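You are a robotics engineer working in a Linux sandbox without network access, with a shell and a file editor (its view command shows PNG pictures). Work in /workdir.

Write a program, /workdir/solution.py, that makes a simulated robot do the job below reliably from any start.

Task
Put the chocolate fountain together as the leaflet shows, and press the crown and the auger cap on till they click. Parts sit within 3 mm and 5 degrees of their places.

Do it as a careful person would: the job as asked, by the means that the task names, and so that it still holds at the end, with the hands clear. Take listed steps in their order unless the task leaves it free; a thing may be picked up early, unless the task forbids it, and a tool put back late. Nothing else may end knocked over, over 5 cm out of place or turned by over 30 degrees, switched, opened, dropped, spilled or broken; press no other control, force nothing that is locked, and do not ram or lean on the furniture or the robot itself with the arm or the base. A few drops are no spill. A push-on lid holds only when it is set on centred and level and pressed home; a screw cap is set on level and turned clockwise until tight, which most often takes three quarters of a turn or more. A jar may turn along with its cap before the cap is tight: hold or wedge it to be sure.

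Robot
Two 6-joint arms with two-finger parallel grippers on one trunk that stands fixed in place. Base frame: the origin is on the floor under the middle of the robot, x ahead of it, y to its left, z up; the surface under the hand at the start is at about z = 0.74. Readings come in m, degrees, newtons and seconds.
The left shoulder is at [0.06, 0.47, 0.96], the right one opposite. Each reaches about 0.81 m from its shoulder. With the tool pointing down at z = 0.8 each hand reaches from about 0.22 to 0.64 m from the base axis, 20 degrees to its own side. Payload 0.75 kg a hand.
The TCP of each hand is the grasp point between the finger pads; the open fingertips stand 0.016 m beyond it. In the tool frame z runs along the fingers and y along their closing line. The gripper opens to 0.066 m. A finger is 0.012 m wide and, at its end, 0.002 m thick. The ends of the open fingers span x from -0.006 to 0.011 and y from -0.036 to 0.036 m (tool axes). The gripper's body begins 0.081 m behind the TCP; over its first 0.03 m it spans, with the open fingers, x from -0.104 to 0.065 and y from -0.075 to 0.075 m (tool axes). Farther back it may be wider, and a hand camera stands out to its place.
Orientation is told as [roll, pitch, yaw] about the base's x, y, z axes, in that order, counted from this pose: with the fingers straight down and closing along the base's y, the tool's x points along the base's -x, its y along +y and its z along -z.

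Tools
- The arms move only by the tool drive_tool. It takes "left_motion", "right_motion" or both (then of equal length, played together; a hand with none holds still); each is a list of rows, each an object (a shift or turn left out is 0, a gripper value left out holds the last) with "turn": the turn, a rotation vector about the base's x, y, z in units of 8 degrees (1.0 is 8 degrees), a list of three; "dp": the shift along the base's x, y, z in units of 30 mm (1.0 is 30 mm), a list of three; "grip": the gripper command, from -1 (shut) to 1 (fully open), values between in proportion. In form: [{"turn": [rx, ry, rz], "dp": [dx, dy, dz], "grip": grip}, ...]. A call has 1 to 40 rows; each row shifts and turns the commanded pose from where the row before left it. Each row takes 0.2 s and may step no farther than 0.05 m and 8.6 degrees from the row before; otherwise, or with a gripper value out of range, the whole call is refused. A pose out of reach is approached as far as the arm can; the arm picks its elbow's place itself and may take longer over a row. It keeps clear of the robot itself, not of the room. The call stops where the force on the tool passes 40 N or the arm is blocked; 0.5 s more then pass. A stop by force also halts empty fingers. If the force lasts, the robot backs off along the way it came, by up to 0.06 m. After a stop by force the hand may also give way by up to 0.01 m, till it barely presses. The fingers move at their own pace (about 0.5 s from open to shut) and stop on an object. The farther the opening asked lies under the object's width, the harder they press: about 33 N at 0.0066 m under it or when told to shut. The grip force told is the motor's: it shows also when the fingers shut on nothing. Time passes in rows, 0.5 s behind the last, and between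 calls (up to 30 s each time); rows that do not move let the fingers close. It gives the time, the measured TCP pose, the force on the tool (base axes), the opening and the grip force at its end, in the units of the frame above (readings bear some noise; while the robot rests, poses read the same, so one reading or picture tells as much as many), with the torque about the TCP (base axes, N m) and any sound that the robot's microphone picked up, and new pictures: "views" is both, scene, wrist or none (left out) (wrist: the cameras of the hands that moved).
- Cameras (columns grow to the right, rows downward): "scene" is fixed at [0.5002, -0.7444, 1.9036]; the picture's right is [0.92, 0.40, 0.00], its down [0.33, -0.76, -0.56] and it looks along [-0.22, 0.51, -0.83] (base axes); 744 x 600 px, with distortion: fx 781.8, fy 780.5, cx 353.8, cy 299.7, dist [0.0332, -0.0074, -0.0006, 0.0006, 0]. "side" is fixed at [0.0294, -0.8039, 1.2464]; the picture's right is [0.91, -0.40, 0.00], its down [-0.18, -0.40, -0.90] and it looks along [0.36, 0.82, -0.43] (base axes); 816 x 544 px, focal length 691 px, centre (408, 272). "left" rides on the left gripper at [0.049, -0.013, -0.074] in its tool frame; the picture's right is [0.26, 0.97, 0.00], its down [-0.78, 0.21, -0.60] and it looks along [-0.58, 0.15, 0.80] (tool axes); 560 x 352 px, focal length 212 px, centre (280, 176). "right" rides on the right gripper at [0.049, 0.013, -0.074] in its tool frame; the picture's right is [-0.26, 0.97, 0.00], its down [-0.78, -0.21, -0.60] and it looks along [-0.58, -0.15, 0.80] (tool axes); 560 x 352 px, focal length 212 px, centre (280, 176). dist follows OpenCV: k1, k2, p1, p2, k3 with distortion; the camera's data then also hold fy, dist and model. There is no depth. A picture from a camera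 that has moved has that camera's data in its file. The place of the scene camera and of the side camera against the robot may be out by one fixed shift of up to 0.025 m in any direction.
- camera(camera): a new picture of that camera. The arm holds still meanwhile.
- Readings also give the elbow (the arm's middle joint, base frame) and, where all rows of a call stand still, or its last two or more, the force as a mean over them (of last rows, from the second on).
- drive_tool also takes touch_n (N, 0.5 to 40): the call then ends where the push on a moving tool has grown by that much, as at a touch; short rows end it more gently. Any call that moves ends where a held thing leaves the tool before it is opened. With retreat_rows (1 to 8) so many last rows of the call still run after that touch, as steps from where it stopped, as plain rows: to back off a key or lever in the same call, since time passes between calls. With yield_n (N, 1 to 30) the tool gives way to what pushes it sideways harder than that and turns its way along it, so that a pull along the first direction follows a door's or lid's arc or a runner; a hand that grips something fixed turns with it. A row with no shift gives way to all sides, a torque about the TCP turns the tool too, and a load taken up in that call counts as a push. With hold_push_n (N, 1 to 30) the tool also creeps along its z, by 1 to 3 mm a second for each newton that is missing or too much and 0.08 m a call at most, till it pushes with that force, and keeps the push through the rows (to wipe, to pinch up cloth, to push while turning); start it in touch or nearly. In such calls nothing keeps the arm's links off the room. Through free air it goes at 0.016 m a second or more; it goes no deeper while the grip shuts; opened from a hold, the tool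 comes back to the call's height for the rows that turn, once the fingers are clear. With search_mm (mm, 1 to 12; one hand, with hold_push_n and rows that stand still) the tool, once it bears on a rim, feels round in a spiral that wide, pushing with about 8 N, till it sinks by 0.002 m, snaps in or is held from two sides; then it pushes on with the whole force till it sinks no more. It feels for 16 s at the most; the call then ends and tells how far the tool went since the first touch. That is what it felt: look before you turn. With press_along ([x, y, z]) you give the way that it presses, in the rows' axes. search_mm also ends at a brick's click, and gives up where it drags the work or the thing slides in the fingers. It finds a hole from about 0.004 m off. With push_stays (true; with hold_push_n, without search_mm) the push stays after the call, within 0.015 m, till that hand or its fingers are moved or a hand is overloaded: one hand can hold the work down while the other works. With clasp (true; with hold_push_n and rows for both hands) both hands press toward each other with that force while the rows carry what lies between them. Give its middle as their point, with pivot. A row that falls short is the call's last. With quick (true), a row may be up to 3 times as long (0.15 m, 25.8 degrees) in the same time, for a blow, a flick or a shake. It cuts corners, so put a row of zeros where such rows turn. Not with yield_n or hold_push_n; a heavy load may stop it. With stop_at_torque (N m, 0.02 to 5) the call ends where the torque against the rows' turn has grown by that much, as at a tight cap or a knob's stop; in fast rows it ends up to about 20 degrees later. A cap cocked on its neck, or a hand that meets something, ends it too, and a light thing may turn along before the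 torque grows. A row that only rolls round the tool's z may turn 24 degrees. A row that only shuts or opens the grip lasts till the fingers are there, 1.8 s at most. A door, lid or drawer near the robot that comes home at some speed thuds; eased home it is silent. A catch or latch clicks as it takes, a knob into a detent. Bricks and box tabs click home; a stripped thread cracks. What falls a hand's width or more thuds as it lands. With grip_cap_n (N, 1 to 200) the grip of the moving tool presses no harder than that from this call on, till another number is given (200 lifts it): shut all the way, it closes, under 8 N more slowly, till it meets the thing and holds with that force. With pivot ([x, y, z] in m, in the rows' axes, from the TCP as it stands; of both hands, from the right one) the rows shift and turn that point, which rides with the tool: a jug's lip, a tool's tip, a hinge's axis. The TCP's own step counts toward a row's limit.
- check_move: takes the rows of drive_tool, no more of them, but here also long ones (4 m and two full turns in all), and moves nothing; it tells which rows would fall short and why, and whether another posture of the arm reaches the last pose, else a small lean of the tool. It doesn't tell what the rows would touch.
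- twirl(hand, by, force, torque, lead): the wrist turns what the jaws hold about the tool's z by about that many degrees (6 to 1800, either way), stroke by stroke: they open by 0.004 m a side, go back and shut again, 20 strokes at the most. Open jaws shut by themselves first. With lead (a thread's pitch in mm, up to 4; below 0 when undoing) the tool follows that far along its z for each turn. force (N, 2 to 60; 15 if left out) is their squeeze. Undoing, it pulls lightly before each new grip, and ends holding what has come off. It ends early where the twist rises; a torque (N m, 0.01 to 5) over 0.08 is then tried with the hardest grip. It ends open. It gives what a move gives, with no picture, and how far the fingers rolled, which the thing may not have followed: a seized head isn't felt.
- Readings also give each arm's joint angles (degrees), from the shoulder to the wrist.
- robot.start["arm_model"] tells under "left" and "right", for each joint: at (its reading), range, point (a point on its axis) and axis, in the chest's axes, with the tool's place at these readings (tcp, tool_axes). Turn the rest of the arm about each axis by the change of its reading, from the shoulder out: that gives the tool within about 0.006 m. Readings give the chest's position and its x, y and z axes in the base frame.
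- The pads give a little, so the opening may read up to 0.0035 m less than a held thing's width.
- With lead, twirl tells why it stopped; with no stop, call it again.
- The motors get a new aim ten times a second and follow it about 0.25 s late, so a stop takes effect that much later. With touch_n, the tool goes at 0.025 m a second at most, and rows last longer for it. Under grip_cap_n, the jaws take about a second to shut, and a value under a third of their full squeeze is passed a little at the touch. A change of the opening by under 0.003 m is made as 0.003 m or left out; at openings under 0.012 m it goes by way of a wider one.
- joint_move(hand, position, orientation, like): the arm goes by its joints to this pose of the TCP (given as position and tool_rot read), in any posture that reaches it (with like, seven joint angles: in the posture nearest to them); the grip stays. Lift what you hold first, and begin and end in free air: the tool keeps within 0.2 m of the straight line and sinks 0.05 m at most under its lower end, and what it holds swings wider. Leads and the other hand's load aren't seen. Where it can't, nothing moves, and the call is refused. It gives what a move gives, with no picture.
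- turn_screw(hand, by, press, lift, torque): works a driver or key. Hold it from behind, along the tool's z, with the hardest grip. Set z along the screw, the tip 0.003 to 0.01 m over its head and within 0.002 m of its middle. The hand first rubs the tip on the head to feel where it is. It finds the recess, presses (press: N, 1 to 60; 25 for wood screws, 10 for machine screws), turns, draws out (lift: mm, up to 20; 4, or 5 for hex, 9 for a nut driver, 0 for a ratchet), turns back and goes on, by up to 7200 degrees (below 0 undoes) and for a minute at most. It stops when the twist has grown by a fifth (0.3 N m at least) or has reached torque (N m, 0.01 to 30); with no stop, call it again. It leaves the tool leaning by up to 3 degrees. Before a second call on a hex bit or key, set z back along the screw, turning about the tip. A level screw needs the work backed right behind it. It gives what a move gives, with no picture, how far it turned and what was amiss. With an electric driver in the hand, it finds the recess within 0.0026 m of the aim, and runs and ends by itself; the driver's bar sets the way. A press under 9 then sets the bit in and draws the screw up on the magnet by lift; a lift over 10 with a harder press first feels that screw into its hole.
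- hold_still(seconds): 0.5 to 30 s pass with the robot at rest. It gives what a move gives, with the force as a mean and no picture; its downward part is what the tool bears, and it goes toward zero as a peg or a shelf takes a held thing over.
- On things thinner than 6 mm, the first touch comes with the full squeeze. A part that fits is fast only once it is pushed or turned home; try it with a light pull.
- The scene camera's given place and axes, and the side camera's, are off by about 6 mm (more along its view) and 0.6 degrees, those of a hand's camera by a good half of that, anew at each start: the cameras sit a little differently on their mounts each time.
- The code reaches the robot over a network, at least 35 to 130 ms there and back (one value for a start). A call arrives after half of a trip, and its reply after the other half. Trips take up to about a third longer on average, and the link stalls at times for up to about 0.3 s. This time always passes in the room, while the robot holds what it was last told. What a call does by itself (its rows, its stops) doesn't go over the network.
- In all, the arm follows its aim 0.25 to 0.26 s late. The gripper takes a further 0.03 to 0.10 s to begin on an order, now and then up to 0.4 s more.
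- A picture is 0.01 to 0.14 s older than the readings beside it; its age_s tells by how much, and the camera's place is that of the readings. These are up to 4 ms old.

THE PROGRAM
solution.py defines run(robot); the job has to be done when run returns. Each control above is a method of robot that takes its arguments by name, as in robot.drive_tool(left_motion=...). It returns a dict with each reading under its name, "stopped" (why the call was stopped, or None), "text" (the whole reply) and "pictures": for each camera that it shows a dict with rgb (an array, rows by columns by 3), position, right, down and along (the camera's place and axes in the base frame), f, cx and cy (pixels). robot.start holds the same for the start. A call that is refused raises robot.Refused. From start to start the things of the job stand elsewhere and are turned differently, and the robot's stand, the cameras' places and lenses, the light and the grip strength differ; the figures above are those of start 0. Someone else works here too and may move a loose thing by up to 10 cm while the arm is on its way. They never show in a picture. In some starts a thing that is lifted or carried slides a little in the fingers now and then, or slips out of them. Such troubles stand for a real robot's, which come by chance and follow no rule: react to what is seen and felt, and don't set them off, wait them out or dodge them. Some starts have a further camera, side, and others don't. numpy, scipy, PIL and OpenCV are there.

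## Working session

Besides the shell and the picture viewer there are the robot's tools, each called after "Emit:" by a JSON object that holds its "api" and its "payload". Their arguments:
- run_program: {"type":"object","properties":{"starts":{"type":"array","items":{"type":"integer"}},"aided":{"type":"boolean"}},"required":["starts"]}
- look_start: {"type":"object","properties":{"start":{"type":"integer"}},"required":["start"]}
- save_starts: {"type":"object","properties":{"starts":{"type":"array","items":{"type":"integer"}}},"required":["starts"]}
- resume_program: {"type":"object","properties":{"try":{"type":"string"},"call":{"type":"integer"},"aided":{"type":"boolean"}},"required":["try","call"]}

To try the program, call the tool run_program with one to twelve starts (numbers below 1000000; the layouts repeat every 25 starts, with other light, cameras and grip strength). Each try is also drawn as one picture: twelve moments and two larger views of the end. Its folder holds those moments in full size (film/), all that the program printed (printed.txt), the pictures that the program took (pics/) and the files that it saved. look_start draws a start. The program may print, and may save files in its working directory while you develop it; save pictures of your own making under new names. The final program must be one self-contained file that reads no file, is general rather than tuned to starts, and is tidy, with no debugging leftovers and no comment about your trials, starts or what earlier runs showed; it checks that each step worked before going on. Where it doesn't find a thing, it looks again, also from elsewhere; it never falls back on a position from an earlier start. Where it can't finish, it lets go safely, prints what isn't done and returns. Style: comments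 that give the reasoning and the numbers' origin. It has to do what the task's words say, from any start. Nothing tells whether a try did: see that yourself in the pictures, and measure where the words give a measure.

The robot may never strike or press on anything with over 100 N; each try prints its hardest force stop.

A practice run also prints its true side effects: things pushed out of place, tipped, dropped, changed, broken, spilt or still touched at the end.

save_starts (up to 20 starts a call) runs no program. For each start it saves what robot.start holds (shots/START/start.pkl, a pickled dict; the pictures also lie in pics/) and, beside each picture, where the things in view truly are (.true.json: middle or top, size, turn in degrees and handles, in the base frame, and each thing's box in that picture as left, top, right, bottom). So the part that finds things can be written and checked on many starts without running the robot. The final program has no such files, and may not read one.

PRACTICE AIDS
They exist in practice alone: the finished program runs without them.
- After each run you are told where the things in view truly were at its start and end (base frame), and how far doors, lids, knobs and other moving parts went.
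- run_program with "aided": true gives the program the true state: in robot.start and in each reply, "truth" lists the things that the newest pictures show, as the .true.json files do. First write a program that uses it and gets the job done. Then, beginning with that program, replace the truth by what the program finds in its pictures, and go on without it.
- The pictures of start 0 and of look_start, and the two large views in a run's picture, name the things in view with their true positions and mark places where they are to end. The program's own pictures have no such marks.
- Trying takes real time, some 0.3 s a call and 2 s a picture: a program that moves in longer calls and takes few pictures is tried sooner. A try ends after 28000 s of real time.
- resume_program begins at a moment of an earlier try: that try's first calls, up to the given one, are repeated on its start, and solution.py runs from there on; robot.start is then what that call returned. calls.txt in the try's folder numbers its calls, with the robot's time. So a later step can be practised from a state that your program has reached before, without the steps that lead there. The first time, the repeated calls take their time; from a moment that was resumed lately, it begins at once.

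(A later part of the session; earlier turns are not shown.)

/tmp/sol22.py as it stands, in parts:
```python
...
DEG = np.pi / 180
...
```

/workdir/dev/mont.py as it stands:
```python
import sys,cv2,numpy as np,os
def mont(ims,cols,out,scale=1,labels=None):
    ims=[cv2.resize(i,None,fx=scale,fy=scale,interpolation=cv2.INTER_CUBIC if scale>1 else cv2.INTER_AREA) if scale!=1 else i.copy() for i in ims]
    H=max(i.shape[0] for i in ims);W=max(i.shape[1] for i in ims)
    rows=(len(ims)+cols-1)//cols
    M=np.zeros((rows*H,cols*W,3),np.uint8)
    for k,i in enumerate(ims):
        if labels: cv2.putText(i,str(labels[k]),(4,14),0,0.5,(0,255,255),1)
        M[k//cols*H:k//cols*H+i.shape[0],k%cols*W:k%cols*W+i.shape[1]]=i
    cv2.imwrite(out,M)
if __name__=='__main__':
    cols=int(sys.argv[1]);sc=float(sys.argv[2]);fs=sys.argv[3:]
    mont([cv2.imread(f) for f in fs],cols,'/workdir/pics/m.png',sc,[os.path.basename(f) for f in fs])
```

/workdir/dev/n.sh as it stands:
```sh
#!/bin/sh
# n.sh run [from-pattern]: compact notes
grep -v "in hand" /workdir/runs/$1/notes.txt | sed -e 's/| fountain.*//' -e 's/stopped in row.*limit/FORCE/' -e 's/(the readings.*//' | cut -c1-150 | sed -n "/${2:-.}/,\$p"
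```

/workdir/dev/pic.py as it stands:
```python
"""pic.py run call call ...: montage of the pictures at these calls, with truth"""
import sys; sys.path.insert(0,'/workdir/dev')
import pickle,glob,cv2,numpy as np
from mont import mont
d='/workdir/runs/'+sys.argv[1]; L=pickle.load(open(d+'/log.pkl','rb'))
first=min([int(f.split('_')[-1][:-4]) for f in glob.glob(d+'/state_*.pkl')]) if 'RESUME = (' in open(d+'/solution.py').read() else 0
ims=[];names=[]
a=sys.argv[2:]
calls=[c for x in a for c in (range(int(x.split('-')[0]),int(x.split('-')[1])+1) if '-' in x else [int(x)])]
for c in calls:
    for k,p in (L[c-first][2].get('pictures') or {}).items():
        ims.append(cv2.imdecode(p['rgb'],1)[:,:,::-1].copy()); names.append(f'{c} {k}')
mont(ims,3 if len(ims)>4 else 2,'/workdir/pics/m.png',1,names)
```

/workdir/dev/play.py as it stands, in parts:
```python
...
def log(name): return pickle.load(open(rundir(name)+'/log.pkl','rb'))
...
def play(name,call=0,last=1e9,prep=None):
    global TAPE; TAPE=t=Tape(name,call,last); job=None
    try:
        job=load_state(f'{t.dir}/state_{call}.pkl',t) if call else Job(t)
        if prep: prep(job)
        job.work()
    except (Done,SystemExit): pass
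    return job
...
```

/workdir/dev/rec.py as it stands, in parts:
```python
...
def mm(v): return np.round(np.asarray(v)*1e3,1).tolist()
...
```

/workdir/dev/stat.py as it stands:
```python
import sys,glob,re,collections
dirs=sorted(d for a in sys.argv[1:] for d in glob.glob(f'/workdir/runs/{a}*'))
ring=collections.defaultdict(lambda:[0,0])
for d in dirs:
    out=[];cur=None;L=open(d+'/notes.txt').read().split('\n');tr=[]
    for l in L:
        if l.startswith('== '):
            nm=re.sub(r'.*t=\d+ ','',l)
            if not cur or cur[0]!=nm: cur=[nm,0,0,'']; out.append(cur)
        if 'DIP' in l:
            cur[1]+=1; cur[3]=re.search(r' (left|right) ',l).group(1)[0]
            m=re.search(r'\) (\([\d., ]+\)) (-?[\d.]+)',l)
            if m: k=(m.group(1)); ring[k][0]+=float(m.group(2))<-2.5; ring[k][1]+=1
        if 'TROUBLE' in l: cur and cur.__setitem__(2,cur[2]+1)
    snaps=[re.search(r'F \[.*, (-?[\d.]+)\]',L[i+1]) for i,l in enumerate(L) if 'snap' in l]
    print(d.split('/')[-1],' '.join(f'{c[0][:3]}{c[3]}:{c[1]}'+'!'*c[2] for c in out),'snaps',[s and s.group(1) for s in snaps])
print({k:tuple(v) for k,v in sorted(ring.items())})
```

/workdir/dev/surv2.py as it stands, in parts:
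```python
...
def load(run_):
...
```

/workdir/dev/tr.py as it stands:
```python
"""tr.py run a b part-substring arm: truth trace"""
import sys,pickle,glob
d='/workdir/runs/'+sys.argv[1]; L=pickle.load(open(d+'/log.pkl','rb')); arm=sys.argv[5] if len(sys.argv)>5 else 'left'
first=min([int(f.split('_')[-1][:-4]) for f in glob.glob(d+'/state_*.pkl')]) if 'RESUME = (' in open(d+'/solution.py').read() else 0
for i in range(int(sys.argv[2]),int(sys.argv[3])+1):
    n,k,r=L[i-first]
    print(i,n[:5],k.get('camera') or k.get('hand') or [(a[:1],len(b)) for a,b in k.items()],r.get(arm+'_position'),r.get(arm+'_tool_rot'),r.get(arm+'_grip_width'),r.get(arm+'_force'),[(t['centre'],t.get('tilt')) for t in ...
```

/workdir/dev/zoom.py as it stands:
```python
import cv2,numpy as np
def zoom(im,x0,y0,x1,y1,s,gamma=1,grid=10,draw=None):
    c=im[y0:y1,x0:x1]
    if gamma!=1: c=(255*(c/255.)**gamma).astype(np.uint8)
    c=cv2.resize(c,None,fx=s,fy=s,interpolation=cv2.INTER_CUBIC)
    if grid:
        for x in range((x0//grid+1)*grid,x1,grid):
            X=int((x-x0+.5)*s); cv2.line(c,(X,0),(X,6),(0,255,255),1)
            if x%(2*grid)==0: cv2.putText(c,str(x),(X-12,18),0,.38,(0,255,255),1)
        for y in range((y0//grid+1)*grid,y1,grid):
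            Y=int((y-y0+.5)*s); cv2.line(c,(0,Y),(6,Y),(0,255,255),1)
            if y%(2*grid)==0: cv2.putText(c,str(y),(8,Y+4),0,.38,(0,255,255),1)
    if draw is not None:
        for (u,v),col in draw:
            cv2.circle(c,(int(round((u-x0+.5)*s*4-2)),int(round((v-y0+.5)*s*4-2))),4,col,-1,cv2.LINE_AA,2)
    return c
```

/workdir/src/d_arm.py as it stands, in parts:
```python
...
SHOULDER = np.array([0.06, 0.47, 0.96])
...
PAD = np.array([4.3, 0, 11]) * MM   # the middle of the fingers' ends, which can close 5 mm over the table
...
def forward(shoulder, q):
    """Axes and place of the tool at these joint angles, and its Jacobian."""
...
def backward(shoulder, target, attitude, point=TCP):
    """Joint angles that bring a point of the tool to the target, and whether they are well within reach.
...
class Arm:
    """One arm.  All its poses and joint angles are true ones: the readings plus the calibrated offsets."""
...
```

View /workdir/pics/m.png

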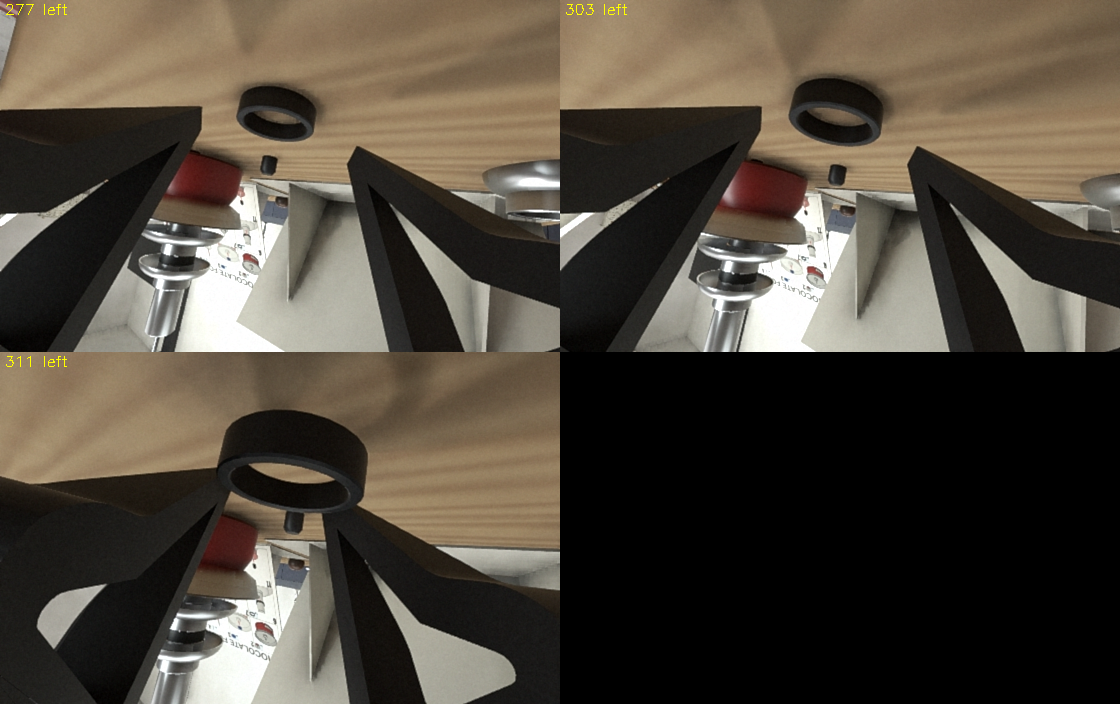

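```bash
cd /workdir && python - <<'E'
import pickle,numpy as np
L=pickle.load(open('/workdir/runs/025_start9/log.pkl','rb'))
for i in (313,314,316,324,326,334,336,337):
    r=L[i][2]; print(i,L[i][0],r.get('left_joint angles'),r.get('left_position'),r.get('left_elbow'),r.get('left_ft_torque'))
print(np.round([r['dp']+r['turn'] for r in L[316][1]['left_motion']],2))
E
grep -n "see " runs/025_start9/notes.txt | cut -c1-190 | head -24; python dev/pic.py 025_start9 315 325 335
```

```text
313 drive_tool [0.8, 2.1, 0.0, 149.7, 73.6, 41.7, -138.3] [0.3079, 0.3391, 0.8439] [0.1312, 0.469, 1.258] [-0.11, 0.06, -0.16]
314 drive_tool [0.5, 14.2, 0.0, 150.4, 87.0, 40.3, -157.0] [0.3041, 0.3387, 0.7985] [0.191, 0.4689, 1.236] [-0.21, 0.0, -0.1]
316 drive_tool [6.9, 22.4, 0.0, 144.4, 96.2, 41.7, -162.6] [0.3276, 0.3043, 0.7804] [0.2281, 0.4501, 1.2149] [-0.06, 0.03, 0.04]
324 drive_tool [1.2, 14.3, 0.0, 149.4, 87.0, 41.0, -155.4] [0.3091, 0.3337, 0.8015] [0.192, 0.4669, 1.2359] [-0.2, 0.02, -0.09]
326 drive_tool [7.6, 22.8, 0.0, 144.2, 96.3, 41.9, -162.2] [0.3268, 0.3007, 0.7798] [0.2301, 0.4479, 1.2141] [-0.06, 0.01, 0.1]
334 drive_tool [1.7, 14.5, 0.0, 149.7, 87.5, 41.0, -156.3] [0.3055, 0.3316, 0.8004] [0.1929, 0.4662, 1.236] [-0.21, 0.05, -0.12]
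336 drive_tool [9.4, 24.2, 0.0, 144.5, 95.1, 41.1, -163.7] [0.3118, 0.2958, 0.7696] [0.235, 0.4412, 1.2089] [-0.02, -0.01, 0.01]
337 drive_tool [9.4, 24.3, 0.0, 144.5, 95.2, 41.1, -163.8] [0.3115, 0.2957, 0.7693] [0.235, 0.4412, 1.2089] [0.01, -0.05, -0.07]
[[ 0.61 -0.44  0.13 -0.26 -0.29 -0.09]
 [ 0.09 -0.25 -0.3   0.05 -0.   -0.13]
 [ 0.07 -0.3  -0.26 -0.01  0.   -0.15]
 [ 0.06 -0.3  -0.26 -0.    0.   -0.15]
 [ 0.    0.    0.    0.    0.    0.  ]
 [-0.31  0.04 -0.13  0.06  0.14 -0.08]
 [-0.08  0.01 -0.06  0.03  0.04 -0.03]
 [-0.08  0.01 -0.06  0.03  0.04 -0.03]
 [-0.07  0.01 -0.05  0.03  0.03 -0.03]]
9:  see  [-0.9, -3.3, 112.5] [-0.1, -0.4] true [-1.0, -3.0, 112.0] tilt 2 0.81/84 0.64/22 | fountain 0.90/294 0.79/364 inn [-1.1, 0.1, -0.3] [-0.2, 0.1, -0.1]
12:  see  [0.4, 0.4, 107.6] [-0.1, 0.0] true [0.0, 0.0, 107.0] tilt 2 0.81/84 0.65/20 | fountain 0.90/287 0.79/349 inn [-0.0, -0.2, 0.3] [0.0, 0.2, -0.0]
19:  see  [0.3, 0.5, 77.5] [-0.1, -0.3] true [0.0, 0.0, 78.0] tilt 0 0.70/71 0.78/43 | fountain 0.91/311 0.81/350 inn [-0.0, 0.1, 0.1] [0.0, -0.1, 0.3]
26:  see  [-1.3, -0.3, 110.4] [0.9, 0.3] true [-1.0, -1.0, 112.0] tilt 0 0.54/261 0.50/267 | fountain 0.80/107 0.79/402 inn [-0.9, -0.7, 1.4] [0.5, 0.5, -0.0]
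29:  see  [-0.2, -1.1, 110.5] [-0.5, -0.2] true [-1.0, -2.0, 111.0] tilt 1 0.59/262 0.57/262 | fountain 0.87/103 0.79/405 inn [0.0, 0.2, -0.4] [-0.2, 0.0, 0.5]
35:  see  [0.0, 0.6, 86.0] [0.1, 0.1] true [0.0, 1.0, 86.0] tilt 0 0.77/234 0.66/272 | fountain 0.90/134 0.81/384 inn [0.1, 0.1, 0.2] [-0.0, 0.1, -0.1]
42:  see  [-1.1, -2.9, 271.7] [0.4, -0.4] true [0.0, -2.0, 271.0] tilt 1 0.75/180 0.75/147 | fountain 0.00/0 0.76/378 inn [-1.9, 0.6, 1.0] [0.4, 0.0, -0.1]
46:  see  [-1.4, 0.3, 226.8] [0.3, 0.3] true [0.0, 2.0, 226.0] tilt 0 0.72/179 0.79/157 | fountain 0.00/0 0.79/352 inn [-1.2, 0.9, 0.5] [0.1, 0.1, 0.2]
64:  see  [0.3, 0.0, 67.3] [-0.1, -0.2] true [0.0, 0.0, 66.0] tilt 0 0.82/163 0.80/150 | fountain 0.88/173 0.91/154 inn [0.2, -2.0, 0.2] [0.1, 0.1, 0.1]
71:  see  [1.0, -1.8, 272.0] [0.1, -0.1] true [2.0, -2.0, 271.0] tilt 0 0.68/307 0.73/115 | fountain 0.00/0 0.88/224 inn [0.1, 0.2, 0.3] [1.1, 0.5, -0.2]
75:  see  [0.0, 1.1, 239.9] [0.4, -0.3] true [1.0, 1.0, 238.0] tilt 0 0.68/309 0.68/155 | fountain 0.00/0 0.89/169 inn [-0.3, -0.2, -0.3] [0.3, 0.0, 0.1]
93:  see  [1.0, -0.0, 106.1] [0.1, 0.3] true [1.0, 0.0, 106.0] tilt 0 0.65/231 0.71/67 | fountain 0.81/114 0.83/147 inn [0.1, -1.0, -1.6] [0.2, -0.1, -0.2]
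95:  see  [0.3, 0.3, 105.7] [-0.1, 0.5] true [1.0, 0.0, 106.0] tilt 0 0.70/217 0.64/115 | fountain 0.74/208 0.82/166 inn [1.0, -0.5, -0.0] [-0.1, 0.2, -0.4]
102:  see  [2.2, 1.3, 273.1] [-0.5, -0.2] true [3.0, 1.0, 273.0] tilt 1 0.70/222 0.95/77 | fountain 0.69/92 0.74/257 inn [0.6, -0.3, -0.6] [-1.0, 1.7, 1.2]
106:  see  [0.4, -0.0, 239.8] [-0.2, -0.2] true [1.0, 0.0, 239.0] tilt 0 0.66/209 0.77/72 | fountain 0.86/96 0.71/238 inn [0.2, -0.0, 0.3] [-0.1, 0.1, 0.0]
121:  see  [1.0, -0.2, 135.9] [-0.8, 0.4] true [1.0, 0.0, 136.0] tilt 0 0.86/117 0.75/72 | fountain 0.78/355 0.69/237 inn [-0.0, 0.2, -0.6] [-0.0, 0.0, 0.0]
128:  see  [1.2, -0.6, 274.2] [0.3, 0.3] true [3.0, -2.0, 274.0] tilt 1 0.75/275 0.73/112 | fountain 0.82/6 0.77/291 inn [0.7, -0.1, -0.3] [-0.4, -0.1, -0.1]
132:  see  [0.2, -1.0, 241.0] [-0.2, 0.3] true [1.0, -1.0, 241.0] tilt 1 0.73/275 0.71/138 | fountain 0.78/23 0.80/233 inn [0.4, -1.0, -0.3] [-0.1, 0.1, -0.0]
146:  see  [1.0, 0.8, 147.7] [-0.2, 0.3] true [1.0, 1.0, 148.0] tilt 0 0.68/213 0.77/127 | fountain 0.82/215 0.81/168 inn [0.3, -0.2, -0.4] [0.1, 0.0, 0.1]
153:  see  [-0.2, -2.8, 276.6] [0.1, 0.3] true [1.0, -3.0, 276.0] tilt 1 0.77/259 0.83/45 | fountain 0.81/126 0.75/309 inn [0.2, 0.1, 0.5] [-0.2, -0.1, 0.6]
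157:  see  [-1.2, -0.4, 239.8] [0.6, -0.1] true [0.0, 0.0, 239.0] tilt 1 0.73/241 0.67/69 | fountain 0.66/182 0.73/285 inn [-0.2, -0.2, -0.0] [-0.2, 0.1, -0.1]
168:  see  [-0.4, -0.7, 178.0] [1.9, 0.5] true [1.0, -1.0, 178.0] tilt 0 0.70/116 0.79/78 | fountain 0.78/275 0.72/289 inn [-0.2, 0.1, -0.2] [0.1, 0.1, -0.0]
187:  see  [-4.2, 0.4, 278.7] [0.1, 0.2] true [-3.0, 1.0, 278.0] tilt 1 0.71/326 0.63/99 | fountain 0.78/53 0.82/305 inn [0.4, -0.1, 0.6] [-0.6, 0.5, 0.1]
191:  see  [1.2, -0.1, 241.6] [-0.3, 0.3] true [2.0, 0.0, 241.0] tilt 1 0.70/324 0.67/129 | fountain 0.82/32 0.82/270 inn [0.2, 0.0, -0.5] [-0.0, 0.1, 0.1]
```

View /workdir/pics/m.png

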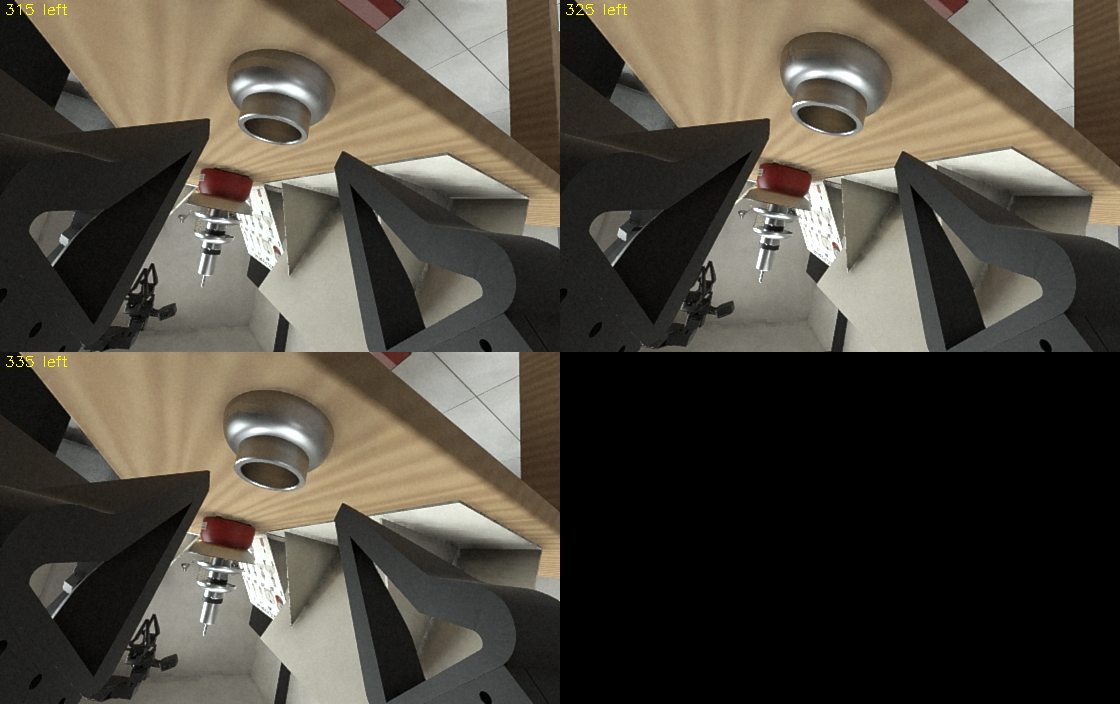

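```bash
cd /workdir && sh dev/n.sh 025_start5 'auger$' | head -24; echo ...; sh dev/n.sh 025_start5 'spacer$' | head -24; echo; sh dev/n.sh 025_start21 'cap$' | tail -22
```

```text
== [call 89] t=148 auger
  pick auger left 100.0 [45.0, 0.0, 45.0] room 15.9 at [429.9, 79.4, 740.5]
  hover moved [0.7, 1.8, 0.0] 0.59/243
    settle z 101 x1 [1.1, 0.7, -0.3]
  TROUBLE the fountain is not where it was 0.30/1037
-- recover [call 110]
== [call 122] t=208 auger
  !! drive_tool stopped in row 5 (left hand): the arm was blocked (hand on the other arm); the commanded pose is now the measured one None
  TROUBLE the right arm was stopped (stopped in row 5 (left hand): the arm was blocked (hand on the other arm); the commanded pose is now the measured
-- recover [call 130]
  TROUBLE the left arm didn't get to where it was sent 0.30/1037
-- recover [call 134]
== [call 138] t=227 auger
  locate True 7 views 0.81/3277 base [372.3, -144.7, 740.5] [('lar', 0.81), ('tow', 0.8), ('spa', 0.8), ('cap', 0.77), ('med', 0.77), ('cro', 0.75), (
  see  [1.9, -3.9, 110.4] [-0.1, -0.3] true [-1.0, 1.0, 116.0] tilt 0 0.53/239 0.21/281 
    settle z 109 x2 [0.9, 0.5, 0.8]
  see  [-2.6, 3.8, 104.9] [-0.4, -0.4] true [-2.0, 6.0, 114.0] tilt 1 0.47/241 0.52/282 
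    settle z 106 x1 [0.1, 0.5, -1.2]
    down z 95 [0.3, -0.3, 0.6] F [0.6, -1.5, 3.2]
  DIP auger left [0, 0] -6.4
    down z 84 [-1.1, -1.5, 1.4] F [1.6, -2.4, 2.5]
  released
  see  [-0.7, -0.4, 85.7] [-0.2, -0.4] true [0.0, 1.0, 86.0] tilt 0 0.56/214 0.67/288 
== [call 173] t=277 tower
...
== [call 329] t=506 spacer
  pick spacer right 8.5 [10.0, 0.0, 135.0] room 16.1 at [233.6, -405.9, 740.0]
  hover moved [0.9, 1.8, 0.0] 0.79/194
    settle z 9 x1 [1.0, 0.5, -0.3]
  set down at [290.0, -360.0, 740.0]
    settle z 5 x1 [0.2, -0.4, -1.3]
    down z -4 [1.8, 1.3, 3.6] F [-4.1, -3.4, 23.1]
  !! drive_tool FORCE at 40 N 
  TROUBLE the right arm was stopped (FORCE at 40 N 
-- recover [call 347]
== [call 352] t=562 spacer
  pick spacer left 8.5 [30.0, 0.0, 0.0] room 20.1 at [307.7, 241.5, 740.0]
  hover moved [-0.1, -4.2, -0.1] 0.61/194
    settle z 8 x2 [1.2, 0.0, -0.3]
  set down at [370.0, 240.0, 740.0]
    settle z 5 x1 [0.7, 1.1, -0.6]
    down z -4 [1.7, 0.5, 6.7] F [-16.4, 13.0, 25.7]
  !! drive_tool FORCE at 61 N 
  TROUBLE the left arm was stopped (FORCE at 61 N 
-- recover [call 370]
== [call 376] t=605 spacer
  TROUBLE the spacer is not to be seen 0.55/254
-- recover [call 376]
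== [call 380] t=608 spacer

  see  [1.0, -0.2, 269.2] [-0.1, -0.2] true [1.0, 0.0, 266.1] tilt 1 0.77/62 0.44/10 
    settle z 268 x2 [-0.3, 0.4, -0.7]
    down z 257 [0.1, 0.0, 0.9] F [1.1, -1.2, 3.7]
  DIP cap left [0, 0] -6.1
    down z 248 [1.7, -1.9, 7.6] F [2.0, -2.3, 8.2]
  see  [1.3, -1.9, 255.1] [-0.5, 0.4] true [1.0, -2.0, 253.1] tilt 0 0.82/62 0.60/11 
  released
  see  [-1.0, 1.0, 255.2] [-0.8, 0.4] true [-1.0, 1.0, 253.1] tilt 0 0.87/51 0.90/31 
-- press [call 466]
  see  
    settle z 277 x1 [-0.1, 0.5, 0.0]
    down z 269 [-0.2, -0.9, 5.5] F [-0.7, 1.7, 6.0]
    push [0.7, 0.5, -0.4] dq [-0.0, 0.2, 0.0, -0.6, -0.7, 0.6] F [-2.0, 1.0, 9.0] False
    push [0.6, -1.5, -1.9] dq [-0.1, 0.3, -0.0, 0.3, -0.4, 0.3] F [-1.0, -1.0, 13.0] False
    push [0.3, -0.2, -2.1] dq [-0.2, 0.2, -0.0, -1.3, -0.1, 1.3] F [-3.0, 1.0, 17.0] False
    push [0.7, -1.4, -1.9] dq [-0.1, 0.3, -0.1, 0.1, -0.0, 0.7] F [-2.0, -1.0, 22.0] False
    push [0.7, -1.3, -1.9] dq [0.0, 0.3, -0.1, 1.2, -0.0, -0.4] F [1.0, -1.0, 25.0] False
    push [0.3, 0.5, -1.9] dq [-0.0, 0.2, -0.1, -0.4, 0.1, 0.4] F [-3.0, -0.0, 29.0] False
    push [0.4, 0.6, -1.9] dq [-0.0, 0.2, -0.1, -0.7, 0.2, 0.7] F [-7.0, 0.0, 33.0] False
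    push [0.8, -0.8, -1.9] dq [-0.0, 0.3, -0.2, 0.4, 0.2, 0.0] F [-5.0, -0.0, 36.0] False
  !! drive_tool FORCE at 40 N 
  TROUBLE the left arm was stopped (FORCE at 40 N 
```

```bash
cd /workdir && grep '!!' runs/025_start21/notes.txt; python dev/tr.py 025_start21 470 485 'cap' | cut -c1-200;  python dev/stat.py 025; sh dev/n.sh 025_start20 'crown$' | head -12; sh dev/n.sh 025_start18 'medium tier$' | head -5
```

```text
  !! drive_tool None snap
  !! drive_tool stopped in row 1 (left hand): the force on the tool passed its limit at 40 N (the readings are from after the stop); the commanded pose is now the measured one None
470 joint left [0.5308, 0.0274, 1.0585] [6.0, -77.3, -49.5] 0.0046 [1.1, -1.5, 3.2] [([0.517, 0.025, 1.003], 0)]  
471 drive [('l', 2)] [0.5308, 0.0273, 1.0342] [6.3, -77.3, -49.8] 0.0046 [0.5, -0.7, 3.5] [([0.517, 0.025, 1.003], 0)]  
472 drive [('r', 6)] [0.5303, 0.0275, 1.0326] [6.5, -77.3, -50.1] 0.0046 [0.5, -2.3, 2.9] [([0.517, 0.025, 1.003], 0)]  
473 camer left None None None None [([0.517, 0.025, 1.003], 0)]  
474 camer right None None None None [([0.517, 0.025, 1.003], 0)]  
475 drive [('l', 7)] [0.5307, 0.0292, 1.0204] [4.8, -78.0, -47.6] 0.0046 [2.3, -0.6, 3.6] [([0.517, 0.025, 1.003], 0)]  
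476 drive [('l', 3)] [0.5308, 0.028, 1.0179] [5.6, -78.5, -48.8] 0.0046 [-0.7, 1.7, 6.0] [([0.517, 0.024, 1.003], 2)]  
477 drive [('l', 1)] [0.5316, 0.0279, 1.0174] [6.3, -78.9, -49.3] 0.0048 [-0.5, 1.8, 9.1] [([0.518, 0.024, 1.003], 3)]  
478 drive [('l', 1)] [0.5302, 0.0265, 1.016] [8.5, -78.6, -52.0] 0.005 [-0.8, -0.1, 12.6] [([0.517, 0.023, 1.002], 7)]  
479 drive [('l', 1)] [0.5308, 0.0275, 1.0158] [6.0, -78.4, -49.0] 0.005 [-1.6, 3.0, 17.2] [([0.518, 0.024, 1.001], 7)]  
480 drive [('l', 1)] [0.5303, 0.0264, 1.016] [9.0, -78.3, -52.4] 0.005 [-2.0, 0.1, 22.0] [([0.517, 0.023, 1.001], 7)]  
481 drive [('l', 1)] [0.5305, 0.0266, 1.016] [8.8, -78.3, -52.4] 0.005 [-0.1, -1.1, 25.4] [([0.517, 0.023, 1.001], 7)]  
482 drive [('l', 1)] [0.5313, 0.0281, 1.016] [5.4, -78.3, -48.4] 0.005 [-2.0, 1.8, 29.0] [([0.518, 0.024, 1.001], 7)]  
483 drive [('l', 1)] [0.5314, 0.0281, 1.016] [5.4, -78.3, -48.4] 0.005 [-5.3, 5.2, 33.1] [([0.518, 0.024, 1.001], 7)]  
484 drive [('l', 1)] [0.5308, 0.0268, 1.016] [7.4, -78.2, -50.8] 0.005 [-3.8, 3.1, 36.1] [([0.517, 0.024, 1.001], 7)]  
485 drive [('l', 1)] [0.5309, 0.0264, 1.0163] [7.3, -78.5, -50.7] 0.0048 [-0.5, -0.7, 0.9] [([0.517, 0.023, 1.002], 7)] stopped in row 1 (left hand): the force on the tool passed its limit a 
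025_start16 beal:1 augl:1 towl:1!!!!!!!! snaps []
025_start17 bear:1 augl:1 towl:1!!!!!!!! snaps []
025_start18 beal:1 augl:1 towl:1 larr:1 spar:1 medr:1! spal:1 smal:1 cror:1 capr:1 snaps ['27.0', '21.0']
025_start19 beal:1!!!!!!!!! snaps []
025_start20 beal:2 augl:1 towl:2! larr:1 spal:1! medr:1 spar:1 smal:1 cror:1! capr:1 snaps ['17.0', '32.0']
025_start21 beal:1 augl:1 towl:1 larr:1 spal:1 medr:1 spar:1 smal:1 cror:2 capl:1! snaps ['29.0']
025_start22 beal:1 augr:1 towl:1 larr:1 spar:1 medr:1 spa:0!!!!!!!! snaps []
025_start23 beal:1 aug:0!!!!!!!! snaps []
025_start24 beal:1 augl:1 towr:1!!!!!!!! snaps []
025_start25 beal:2 augr:1 towl:3!!!!!!! larr:1 spar:1! medr:1 spal:1 smal:1 cror:1 capr:1 snaps ['20.0', '24.0']
025_start5 beal:3 augl:1!!! towl:4 larr:1 spal:1!!! medr:1 spar:1 smar:1 cror:1 capr:1 snaps ['27.0', '21.0']
025_start9 bear:1 augr:1 towl:1 larr:1 spal:1 medr:1 spar:1 smal:1!! cror:1 capr:1 snaps ['30.0', '22.0']
{}
== [call 445] t=680 crown
  pick crown right 20.0 [35.0, 0.0, -45.0] room 35.0 at [431.9, -315.5, 740.0]
  hover moved [-4.3, 2.6, -0.2] 0.86/200
    settle z 20 x2 [0.0, 1.2, 0.4]
  TROUBLE the fingers didn't close well on the crown 0.86/200
-- recover [call 451]
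== [call 457] t=713 crown
  locate True 14 views 0.75/4578 base [387.7, 0.3, 740.1] [('cap', 0.84), ('cro', 0.76)] offsets [[0.2, -0.1, 0.0, -0.4, -0.5, -0.7], [0.0, 0.0, 0.0, 
  pick crown right 20.0 [40.0, 0.0, 0.0] room 12.4 at [421.9, -335.4, 740.0]
  hover moved [-0.6, -0.4, 0.1] 0.87/198
    settle z 20 x1 [1.3, -0.6, -0.3]
  see  [0.3, 0.9, 273.7] [-0.3, 0.2] true [1.0, 1.0, 273.0] tilt 0 0.81/266 0.88/74 
== [call 305] t=383 medium tier
  pick medium tier right 25.0 [40.0, 0.0, 0.0] room 56.7 at [378.3, -282.0, 740.0]
  TROUBLE the medium tier is not where it was 0.17/241
-- recover [call 312]
== [call 323] t=410 medium tier
```

```bash
cd /workdir && python - <<'E'
import sys; sys.path.insert(0,'dev')
exec(open('dev/play.py').read())
sh=SHOULDER*[1,1,1]
for d in (.26,.3,.4,.5,.6,.7):
  for tilt in (0,20,40,60):
    q,ok=backward(sh,np.r_[sh[0]+d,sh[1],.76],(tilt*DEG,0,0),PAD)
    if ok:
        R,t,_=forward(sh,q); R2,t2,_=forward(sh,q+Arm.RUN_UP); print(d,tilt,mm(t2+R2@PAD-t-R@PAD),np.degrees(q).round())
L=log('025_start21'); print(L[476][2]['left_joint angles'])
E
grep -h "push \[" runs/02[245]*/notes.txt | awk '{print}' | sed 's/.*push \[\([-0-9.]*\), \([-0-9.]*\),.*/\1 \2/' | python -c "
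import sys,numpy as np
a=np.loadtxt(sys.stdin); print(len(a),a.std(0),abs(a).max(0),np.percentile(abs(a),90,axis=0))"
```

```text
0.26 0 [5.2, 0.4, 5.1] [  0.  13. 140.   0.  27.   0.]
0.26 20 [5.4, 1.9, 4.5] [  0.   9. 154.   0.  -3.   0.]
0.3 0 [5.1, 0.5, 5.9] [  0.  18. 131.   0.  31.   0.]
0.3 20 [5.3, 2.0, 5.3] [  0.  13. 146.   0.   1.   0.]
0.3 40 [5.6, 3.8, 4.2] [  0.  19. 158.   0. -37.   0.]
0.4 0 [4.7, 0.8, 7.8] [  0.  30. 108.   0.  43.   0.]
0.4 20 [5.0, 2.1, 7.2] [  0.  23. 125.   0.  12.   0.]
0.4 40 [5.4, 3.9, 6.4] [  0.  24. 138.   0. -22.   0.]
0.4 60 [5.7, 5.4, 5.3] [  0.  36. 145.   0. -61.   0.]
0.5 0 [4.0, 1.0, 9.7] [ 0. 44. 79.  0. 57.  0.]
0.5 20 [4.6, 2.2, 9.1] [  0.  35. 100.   0.  25.   0.]
0.5 40 [5.1, 3.9, 8.4] [  0.  33. 116.   0.  -9.   0.]
0.5 60 [5.5, 5.5, 7.6] [  0.  39. 125.   0. -43.   0.]
0.6 20 [3.9, 2.2, 11.1] [ 0. 50. 69.  0. 41.  0.]
0.6 40 [4.6, 3.8, 10.5] [ 0. 44. 90.  0.  6.  0.]
0.6 60 [5.1, 5.5, 9.8] [  0.  47. 101.   0. -28.   0.]
0.7 40 [3.7, 3.5, 12.5] [ 0. 62. 52.  0. 26.  0.]
0.7 60 [4.5, 5.3, 11.9] [  0.  59.  70.   0. -10.   0.]
[43.2, 26.5, 0.0, 92.3, 0.6, -17.3, -1.7]
251 [0.64091192 0.46435182] [1.9 2. ] [1.1 0.8]
```

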